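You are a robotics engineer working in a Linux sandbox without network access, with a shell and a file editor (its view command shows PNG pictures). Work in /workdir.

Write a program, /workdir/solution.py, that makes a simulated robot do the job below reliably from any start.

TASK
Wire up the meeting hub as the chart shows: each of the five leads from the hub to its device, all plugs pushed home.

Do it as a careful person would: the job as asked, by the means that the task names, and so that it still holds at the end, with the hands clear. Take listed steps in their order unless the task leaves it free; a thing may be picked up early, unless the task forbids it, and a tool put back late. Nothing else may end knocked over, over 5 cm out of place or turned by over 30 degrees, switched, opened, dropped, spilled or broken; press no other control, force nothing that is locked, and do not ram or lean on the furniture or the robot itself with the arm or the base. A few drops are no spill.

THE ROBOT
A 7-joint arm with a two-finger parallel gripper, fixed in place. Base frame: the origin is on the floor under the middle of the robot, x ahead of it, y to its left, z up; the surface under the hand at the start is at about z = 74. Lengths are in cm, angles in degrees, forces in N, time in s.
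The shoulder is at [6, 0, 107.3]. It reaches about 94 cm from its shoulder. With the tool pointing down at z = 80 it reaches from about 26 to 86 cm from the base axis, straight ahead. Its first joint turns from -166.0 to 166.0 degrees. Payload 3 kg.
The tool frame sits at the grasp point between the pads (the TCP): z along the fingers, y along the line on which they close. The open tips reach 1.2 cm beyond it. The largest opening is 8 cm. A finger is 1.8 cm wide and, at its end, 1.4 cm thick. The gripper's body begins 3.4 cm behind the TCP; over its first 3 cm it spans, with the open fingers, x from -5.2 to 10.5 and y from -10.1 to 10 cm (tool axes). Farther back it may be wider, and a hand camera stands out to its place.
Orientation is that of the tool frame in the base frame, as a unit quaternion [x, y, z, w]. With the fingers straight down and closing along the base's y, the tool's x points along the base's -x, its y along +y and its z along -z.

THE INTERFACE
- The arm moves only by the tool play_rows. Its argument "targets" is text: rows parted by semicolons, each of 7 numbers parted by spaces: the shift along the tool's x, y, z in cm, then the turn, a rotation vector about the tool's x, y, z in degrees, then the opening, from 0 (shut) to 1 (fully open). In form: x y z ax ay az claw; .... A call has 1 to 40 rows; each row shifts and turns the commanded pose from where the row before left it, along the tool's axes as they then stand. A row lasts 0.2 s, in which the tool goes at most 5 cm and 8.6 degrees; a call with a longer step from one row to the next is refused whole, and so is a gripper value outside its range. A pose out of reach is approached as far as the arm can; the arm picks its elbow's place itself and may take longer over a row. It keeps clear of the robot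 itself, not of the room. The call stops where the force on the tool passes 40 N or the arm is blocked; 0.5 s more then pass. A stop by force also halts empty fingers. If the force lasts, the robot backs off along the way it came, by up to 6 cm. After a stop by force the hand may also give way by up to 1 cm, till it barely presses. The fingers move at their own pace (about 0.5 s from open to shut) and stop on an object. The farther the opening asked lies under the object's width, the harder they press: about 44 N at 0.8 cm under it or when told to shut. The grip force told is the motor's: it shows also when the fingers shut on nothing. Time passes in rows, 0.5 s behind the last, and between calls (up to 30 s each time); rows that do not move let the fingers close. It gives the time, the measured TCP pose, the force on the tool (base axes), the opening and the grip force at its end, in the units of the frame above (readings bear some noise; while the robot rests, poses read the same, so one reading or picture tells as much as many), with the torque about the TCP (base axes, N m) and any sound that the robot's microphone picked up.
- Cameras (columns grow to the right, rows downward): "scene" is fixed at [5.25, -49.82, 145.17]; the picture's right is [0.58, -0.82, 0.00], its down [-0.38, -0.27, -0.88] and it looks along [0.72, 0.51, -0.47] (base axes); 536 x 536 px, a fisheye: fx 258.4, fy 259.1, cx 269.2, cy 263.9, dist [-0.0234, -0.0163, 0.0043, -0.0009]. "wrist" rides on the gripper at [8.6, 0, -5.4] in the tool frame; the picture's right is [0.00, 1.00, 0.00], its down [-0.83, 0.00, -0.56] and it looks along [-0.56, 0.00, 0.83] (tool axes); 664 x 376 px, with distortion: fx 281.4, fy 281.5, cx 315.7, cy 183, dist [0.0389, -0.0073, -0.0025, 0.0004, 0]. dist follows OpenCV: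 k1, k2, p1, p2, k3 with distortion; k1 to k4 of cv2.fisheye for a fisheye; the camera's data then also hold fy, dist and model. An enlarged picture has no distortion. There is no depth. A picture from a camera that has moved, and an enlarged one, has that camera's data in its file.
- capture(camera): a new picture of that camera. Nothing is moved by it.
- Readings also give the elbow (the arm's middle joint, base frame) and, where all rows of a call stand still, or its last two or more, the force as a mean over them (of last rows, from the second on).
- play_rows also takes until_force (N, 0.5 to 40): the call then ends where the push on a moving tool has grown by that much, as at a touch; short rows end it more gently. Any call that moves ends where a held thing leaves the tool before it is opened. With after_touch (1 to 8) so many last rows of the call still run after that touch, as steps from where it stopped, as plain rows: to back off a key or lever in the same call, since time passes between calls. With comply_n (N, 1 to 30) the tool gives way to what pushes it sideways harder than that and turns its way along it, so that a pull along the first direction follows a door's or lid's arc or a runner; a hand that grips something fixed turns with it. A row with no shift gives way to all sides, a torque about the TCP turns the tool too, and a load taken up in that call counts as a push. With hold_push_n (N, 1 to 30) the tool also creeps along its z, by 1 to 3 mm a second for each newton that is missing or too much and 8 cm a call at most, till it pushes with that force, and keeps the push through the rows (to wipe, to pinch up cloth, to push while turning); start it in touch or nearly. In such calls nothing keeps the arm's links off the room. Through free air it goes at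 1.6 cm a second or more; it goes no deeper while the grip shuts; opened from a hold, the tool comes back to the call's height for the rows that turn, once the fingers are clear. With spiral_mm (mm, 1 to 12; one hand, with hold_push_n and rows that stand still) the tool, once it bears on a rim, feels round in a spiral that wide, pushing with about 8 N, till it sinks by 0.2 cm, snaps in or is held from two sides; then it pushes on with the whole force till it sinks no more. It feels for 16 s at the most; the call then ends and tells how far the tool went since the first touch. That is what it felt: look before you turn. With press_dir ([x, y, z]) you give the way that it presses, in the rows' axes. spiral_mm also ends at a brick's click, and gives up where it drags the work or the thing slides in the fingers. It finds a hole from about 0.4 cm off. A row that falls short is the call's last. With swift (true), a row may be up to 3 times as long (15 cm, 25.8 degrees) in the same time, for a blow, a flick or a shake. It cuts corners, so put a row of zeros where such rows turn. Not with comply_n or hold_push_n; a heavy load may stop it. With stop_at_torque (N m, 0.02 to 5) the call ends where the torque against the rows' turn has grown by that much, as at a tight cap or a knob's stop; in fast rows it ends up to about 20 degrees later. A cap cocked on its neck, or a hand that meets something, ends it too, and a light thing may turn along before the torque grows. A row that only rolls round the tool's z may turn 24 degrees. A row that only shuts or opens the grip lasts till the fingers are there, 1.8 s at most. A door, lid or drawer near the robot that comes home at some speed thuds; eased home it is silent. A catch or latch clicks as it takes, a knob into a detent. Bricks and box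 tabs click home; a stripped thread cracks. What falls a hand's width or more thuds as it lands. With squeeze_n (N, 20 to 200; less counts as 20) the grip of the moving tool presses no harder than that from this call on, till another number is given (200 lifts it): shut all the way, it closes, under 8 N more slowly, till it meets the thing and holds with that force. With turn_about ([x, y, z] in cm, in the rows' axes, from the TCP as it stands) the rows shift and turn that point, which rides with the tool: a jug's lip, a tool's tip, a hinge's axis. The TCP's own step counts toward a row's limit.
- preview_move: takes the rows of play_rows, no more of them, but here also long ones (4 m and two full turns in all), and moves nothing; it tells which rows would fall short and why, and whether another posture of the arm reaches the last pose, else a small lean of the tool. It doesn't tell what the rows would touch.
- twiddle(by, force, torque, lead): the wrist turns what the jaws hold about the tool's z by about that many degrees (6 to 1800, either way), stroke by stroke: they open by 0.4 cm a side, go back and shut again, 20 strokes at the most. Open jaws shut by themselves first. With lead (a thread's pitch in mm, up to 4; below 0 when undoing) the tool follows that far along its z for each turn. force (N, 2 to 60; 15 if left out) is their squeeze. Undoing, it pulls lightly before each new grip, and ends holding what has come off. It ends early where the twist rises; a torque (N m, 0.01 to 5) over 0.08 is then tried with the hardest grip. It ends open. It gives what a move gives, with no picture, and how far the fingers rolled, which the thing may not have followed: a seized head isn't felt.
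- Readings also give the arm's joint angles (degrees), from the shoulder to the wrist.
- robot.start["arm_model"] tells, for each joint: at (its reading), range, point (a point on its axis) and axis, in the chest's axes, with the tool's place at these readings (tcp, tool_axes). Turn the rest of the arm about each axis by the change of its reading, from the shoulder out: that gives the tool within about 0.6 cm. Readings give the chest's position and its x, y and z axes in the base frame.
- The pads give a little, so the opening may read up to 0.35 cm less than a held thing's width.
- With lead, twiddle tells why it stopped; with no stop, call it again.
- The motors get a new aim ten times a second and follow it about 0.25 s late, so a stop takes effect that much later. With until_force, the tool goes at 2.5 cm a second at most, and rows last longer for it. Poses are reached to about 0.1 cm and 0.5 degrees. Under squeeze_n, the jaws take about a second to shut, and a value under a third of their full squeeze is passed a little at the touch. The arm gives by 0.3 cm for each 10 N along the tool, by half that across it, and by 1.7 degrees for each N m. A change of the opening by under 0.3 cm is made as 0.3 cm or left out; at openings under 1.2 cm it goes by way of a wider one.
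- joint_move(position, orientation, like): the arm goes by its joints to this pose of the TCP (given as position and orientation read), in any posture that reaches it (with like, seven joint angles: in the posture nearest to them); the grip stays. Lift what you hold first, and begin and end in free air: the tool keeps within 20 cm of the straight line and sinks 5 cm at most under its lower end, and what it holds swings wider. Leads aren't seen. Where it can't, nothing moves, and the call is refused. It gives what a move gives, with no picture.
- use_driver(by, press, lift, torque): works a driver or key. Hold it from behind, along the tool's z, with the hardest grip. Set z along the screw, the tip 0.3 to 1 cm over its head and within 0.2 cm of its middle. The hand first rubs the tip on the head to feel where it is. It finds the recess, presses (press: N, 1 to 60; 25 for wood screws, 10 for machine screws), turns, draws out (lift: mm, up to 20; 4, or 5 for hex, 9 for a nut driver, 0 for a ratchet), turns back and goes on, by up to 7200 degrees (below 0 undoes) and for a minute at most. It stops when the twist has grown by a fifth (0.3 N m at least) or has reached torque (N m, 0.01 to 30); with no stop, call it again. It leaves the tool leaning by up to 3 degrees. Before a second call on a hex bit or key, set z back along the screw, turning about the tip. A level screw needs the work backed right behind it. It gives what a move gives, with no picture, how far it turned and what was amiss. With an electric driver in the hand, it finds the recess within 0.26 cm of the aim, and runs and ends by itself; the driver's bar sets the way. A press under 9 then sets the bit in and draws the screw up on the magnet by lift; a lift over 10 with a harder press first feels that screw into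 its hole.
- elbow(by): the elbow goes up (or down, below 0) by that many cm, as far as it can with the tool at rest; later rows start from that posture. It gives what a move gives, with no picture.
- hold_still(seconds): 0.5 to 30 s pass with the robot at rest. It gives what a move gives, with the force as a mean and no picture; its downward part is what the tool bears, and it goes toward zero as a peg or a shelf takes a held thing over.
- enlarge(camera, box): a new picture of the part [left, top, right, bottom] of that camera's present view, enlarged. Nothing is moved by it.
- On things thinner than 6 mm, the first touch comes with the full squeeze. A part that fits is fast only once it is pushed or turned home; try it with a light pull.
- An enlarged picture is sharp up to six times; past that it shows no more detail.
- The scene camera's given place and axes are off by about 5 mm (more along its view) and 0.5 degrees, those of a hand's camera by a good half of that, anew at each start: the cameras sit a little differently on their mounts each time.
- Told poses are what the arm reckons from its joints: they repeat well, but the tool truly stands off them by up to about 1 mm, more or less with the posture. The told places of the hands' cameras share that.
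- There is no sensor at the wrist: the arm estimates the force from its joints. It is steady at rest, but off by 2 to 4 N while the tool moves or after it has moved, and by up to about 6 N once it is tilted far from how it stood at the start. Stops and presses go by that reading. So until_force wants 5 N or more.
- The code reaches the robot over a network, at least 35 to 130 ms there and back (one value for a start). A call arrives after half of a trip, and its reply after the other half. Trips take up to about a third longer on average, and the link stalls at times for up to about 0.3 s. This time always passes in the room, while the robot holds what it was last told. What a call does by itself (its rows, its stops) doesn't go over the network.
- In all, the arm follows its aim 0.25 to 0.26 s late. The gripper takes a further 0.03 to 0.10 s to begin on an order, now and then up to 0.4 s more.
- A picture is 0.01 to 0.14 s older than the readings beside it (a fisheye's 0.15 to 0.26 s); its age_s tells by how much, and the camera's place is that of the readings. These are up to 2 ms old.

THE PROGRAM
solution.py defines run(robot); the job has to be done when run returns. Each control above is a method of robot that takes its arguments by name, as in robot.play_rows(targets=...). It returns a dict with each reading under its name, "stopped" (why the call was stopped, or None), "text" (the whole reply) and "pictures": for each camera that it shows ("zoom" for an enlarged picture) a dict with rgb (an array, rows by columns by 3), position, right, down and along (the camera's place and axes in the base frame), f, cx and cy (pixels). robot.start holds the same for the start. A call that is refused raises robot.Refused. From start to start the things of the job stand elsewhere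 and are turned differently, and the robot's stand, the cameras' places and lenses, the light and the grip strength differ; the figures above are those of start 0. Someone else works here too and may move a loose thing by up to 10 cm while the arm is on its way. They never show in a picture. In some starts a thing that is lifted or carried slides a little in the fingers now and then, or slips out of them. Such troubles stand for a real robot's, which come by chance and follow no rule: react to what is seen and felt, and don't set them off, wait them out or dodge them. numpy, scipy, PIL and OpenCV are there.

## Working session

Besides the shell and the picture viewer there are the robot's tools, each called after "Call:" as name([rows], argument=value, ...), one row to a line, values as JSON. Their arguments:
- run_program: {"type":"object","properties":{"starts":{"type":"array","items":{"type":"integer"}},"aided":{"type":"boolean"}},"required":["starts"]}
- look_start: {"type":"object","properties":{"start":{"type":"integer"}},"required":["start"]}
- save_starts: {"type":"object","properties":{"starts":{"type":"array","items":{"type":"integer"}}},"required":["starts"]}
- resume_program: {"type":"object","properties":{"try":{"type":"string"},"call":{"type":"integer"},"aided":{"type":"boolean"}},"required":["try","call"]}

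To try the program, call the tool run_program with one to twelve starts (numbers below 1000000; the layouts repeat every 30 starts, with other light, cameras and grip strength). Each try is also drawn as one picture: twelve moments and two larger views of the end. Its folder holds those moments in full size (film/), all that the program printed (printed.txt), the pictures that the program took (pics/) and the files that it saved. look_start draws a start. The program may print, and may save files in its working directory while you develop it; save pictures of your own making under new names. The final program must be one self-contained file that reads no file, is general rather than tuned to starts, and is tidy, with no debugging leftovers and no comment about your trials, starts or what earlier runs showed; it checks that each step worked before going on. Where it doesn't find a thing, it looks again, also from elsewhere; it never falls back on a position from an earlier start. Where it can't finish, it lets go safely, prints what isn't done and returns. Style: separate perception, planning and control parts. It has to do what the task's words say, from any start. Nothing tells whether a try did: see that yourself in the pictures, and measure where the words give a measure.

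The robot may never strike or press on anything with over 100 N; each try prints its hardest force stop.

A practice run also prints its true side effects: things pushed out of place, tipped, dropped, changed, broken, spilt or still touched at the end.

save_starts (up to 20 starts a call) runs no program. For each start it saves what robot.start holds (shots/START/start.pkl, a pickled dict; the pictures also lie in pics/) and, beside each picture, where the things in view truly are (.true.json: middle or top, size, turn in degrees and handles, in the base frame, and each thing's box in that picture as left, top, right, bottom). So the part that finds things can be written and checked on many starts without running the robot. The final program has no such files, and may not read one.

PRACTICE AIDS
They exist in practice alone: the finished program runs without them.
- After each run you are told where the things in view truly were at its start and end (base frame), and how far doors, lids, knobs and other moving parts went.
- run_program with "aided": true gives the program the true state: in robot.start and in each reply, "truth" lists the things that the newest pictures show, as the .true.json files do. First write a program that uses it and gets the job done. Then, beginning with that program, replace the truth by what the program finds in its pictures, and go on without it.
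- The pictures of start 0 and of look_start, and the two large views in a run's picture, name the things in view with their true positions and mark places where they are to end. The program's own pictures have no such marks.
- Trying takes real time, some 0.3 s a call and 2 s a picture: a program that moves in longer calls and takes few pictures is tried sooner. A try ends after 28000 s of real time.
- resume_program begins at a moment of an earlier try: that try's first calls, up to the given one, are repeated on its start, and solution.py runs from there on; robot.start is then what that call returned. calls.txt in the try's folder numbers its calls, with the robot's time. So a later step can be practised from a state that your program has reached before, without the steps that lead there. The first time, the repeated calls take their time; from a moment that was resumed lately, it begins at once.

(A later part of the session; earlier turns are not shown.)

Call:
run_program(starts=[132,143], aided=true)

```text
start 132: the program ran to its end; ended at 1656 s after 1526 calls; force stops 2, the hardest at 48 N; side effects: none; picture: runs/011_start132/film.png
truly, at the start (base frame, cm): green lead middle [16.0, 56.6, 74.3]; green plug middle [29.2, 64.2, 74.6], turned -81.0 degrees; green plug middle [30.8, 53.3, 74.6], turned -81.0 degrees; red lead middle [5.4, 71.6, 74.3]; red plug middle [16.6, 81.8, 74.6], turned -69.0 degrees; red plug middle [20.6, 71.5, 74.6], turned -69.0 degrees; orange lead middle [38.4, 34.8, 74.3]; orange plug middle [43.4, 49.0, 74.6], turned -44.0 degrees; orange plug middle [51.8, 41.9, 74.6], turned -41.0 degrees; white lead middle [31.3, 42.1, 74.3]; white plug middle [40.3, 54.6, 74.5], turned -55.0 degrees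; white plug middle [45.6, 44.4, 74.5], turned -54.0 degrees; yellow lead middle [51.9, 21.6, 74.3]; yellow plug middle [65.1, 28.9, 74.6], turned -82.0 degrees; yellow plug middle [66.6, 18.0, 74.6], turned -82.0 degrees
truly, at the end (base frame, cm): green lead middle [22.4, 61.6, 75.3]; green plug middle [20.7, 80.8, 77.2], turned -45.0 degrees; green plug middle [41.1, 60.6, 77.2], turned -45.0 degrees; red lead middle [28.0, 54.2, 75.4]; red plug middle [31.4, 70.3, 77.2], turned -45.0 degrees; red plug middle [44.1, 57.4, 77.2], turned -45.0 degrees; orange lead middle [44.5, 38.0, 75.3]; orange plug middle [47.3, 54.4, 77.2], turned -45.0 degrees; orange plug middle [61.1, 40.6, 77.2], turned -45.0 degrees; white lead middle [49.1, 31.9, 75.0]; white plug middle [50.3, 51.0, 77.2], turned -43.0 degrees; white plug middle [68.4, 22.7, 74.6], turned -81.0 degrees; yellow lead middle [56.3, 30.0, 75.6]; yellow plug middle [53.5, 48.0, 77.2], turned -43.0 degrees; yellow plug middle [76.3, 25.2, 77.2], turned -47.0 degrees; drinking glass middle [38.7, 96.7, 78.4], turned -45.0 degrees
device: the plug is not seen as it should sit in the fingers
Trouble with the white lead at its device: the plug is not seen as it should sit in the fingers
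Trouble with the white lead at its device: the plug is not seen as it should sit in the fingers
Trouble with the white lead at its device: the plug is not seen as it should sit in the fingers
Trouble with the white lead at its device: the plug is not seen as it should sit in the fingers
Trouble with the white lead at its device: the plug is not seen as it should sit in the fingers
Trouble with the white lead at its device: the plug is not seen as it should sit in the fingers
Trouble with the white lead at its device: the plug is not seen as it should sit in the fingers
Trouble with the white lead at its device: the plug is not seen as it should sit in the fingers
Trouble with the white lead at its device: the plug is not seen as it should sit in the fingers
Trouble with the white lead at its device: the plug is not seen as it should sit in the fingers
Trouble with the white lead at its device: the plug is not seen as it should sit in the fingers
Trouble with the white lead at its device: the plug is not seen as it should sit in the fingers
Trouble with the white lead at its device: the plug is not seen as it should sit in the fingers
Trouble with the white lead at its device: the plug is not seen as it should sit in the fingers
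Trouble with the white lead at its device: the plug is not seen as it should sit in the fingers
Trouble with the white lead at its device: the plug is not seen as it should sit in the fingers
Trouble with the white lead at its device: the plug is not seen as it should sit in the fingers
Trouble with the white lead at its device: the plug is not seen as it should sit in the fingers
Trouble with the white lead at its device: the plug is not seen as it should sit in the fingers
Trouble with the white lead at its device: the plug is not seen as it should sit in the fingers
Trouble with the white lead at its device: the plug is not seen as it should sit in the fingers
Trouble with the white lead at its device: the plug is not seen as it should sit in the fingers
Trouble with the white lead at its device: the plug is not seen as it should sit in the fingers
Trouble with the white lead at its device: the plug is not seen as it should sit in the fingers
Trouble with the white lead at its device: the plug is not seen as it should sit in the fingers
Not done: the white lead at its device

start 143: the program ran to its end; ended at 735 s after 655 calls; force stops 0; side effects: none; picture: runs/011_start143/film.png
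truly, at the start (base frame, cm): green lead middle [59.4, 25.8, 74.3]; green plug middle [73.0, 32.7, 74.6], turned -85.0 degrees; green plug middle [73.9, 21.7, 74.6], turned -85.0 degrees; red lead middle [47.5, 29.2, 74.3]; red plug middle [61.5, 35.0, 74.6], turned -88.0 degrees; red plug middle [61.8, 24.0, 74.6], turned -90.0 degrees; orange lead middle [43.5, -8.0, 74.3]; orange plug middle [55.1, 1.3, 74.6], turned -77.0 degrees; orange plug middle [58.8, -9.2, 74.6], turned -73.0 degrees; white lead middle [49.7, -7.4, 74.3]; white plug middle [62.7, 0.7, 74.5], turned -78.0 degrees; white plug middle [64.0, -10.0, 74.5], turned -79.0 degrees; yellow lead middle [54.0, -19.6, 74.4]; yellow plug middle [69.2, -19.9, 74.6], turned -107.0 degrees; yellow plug middle [64.7, -30.0, 74.6], turned -114.0 degrees
truly, at the end (base frame, cm): green lead middle [54.7, 26.6, 75.4]; green plug middle [66.8, 42.5, 77.2], turned -91.0 degrees; green plug middle [66.9, 13.8, 77.2], turned -90.0 degrees; red lead middle [53.9, 21.3, 75.3]; red plug middle [66.9, 9.4, 77.2], turned -90.0 degrees; orange lead middle [53.3, -4.7, 75.4]; orange plug middle [66.9, 5.0, 77.2], turned -90.0 degrees; white lead middle [53.9, -12.5, 75.2]; white plug middle [66.6, 0.6, 77.2], turned -89.0 degrees; yellow lead middle [55.7, -18.9, 76.0]; yellow plug middle [66.8, -3.8, 77.2], turned -90.0 degrees; drinking glass middle [90.7, 41.0, 78.4], turned -90.0 degrees; drinking glass middle [90.7, 49.0, 78.4], turned -90.0 degrees
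Trouble with the white lead at its device: the plug is not seen as it should sit in the fingers
Trouble with the white lead at its device: the plug is not seen as it should sit in the fingers
Trouble with the green lead at its device: the fingers came down on something
```

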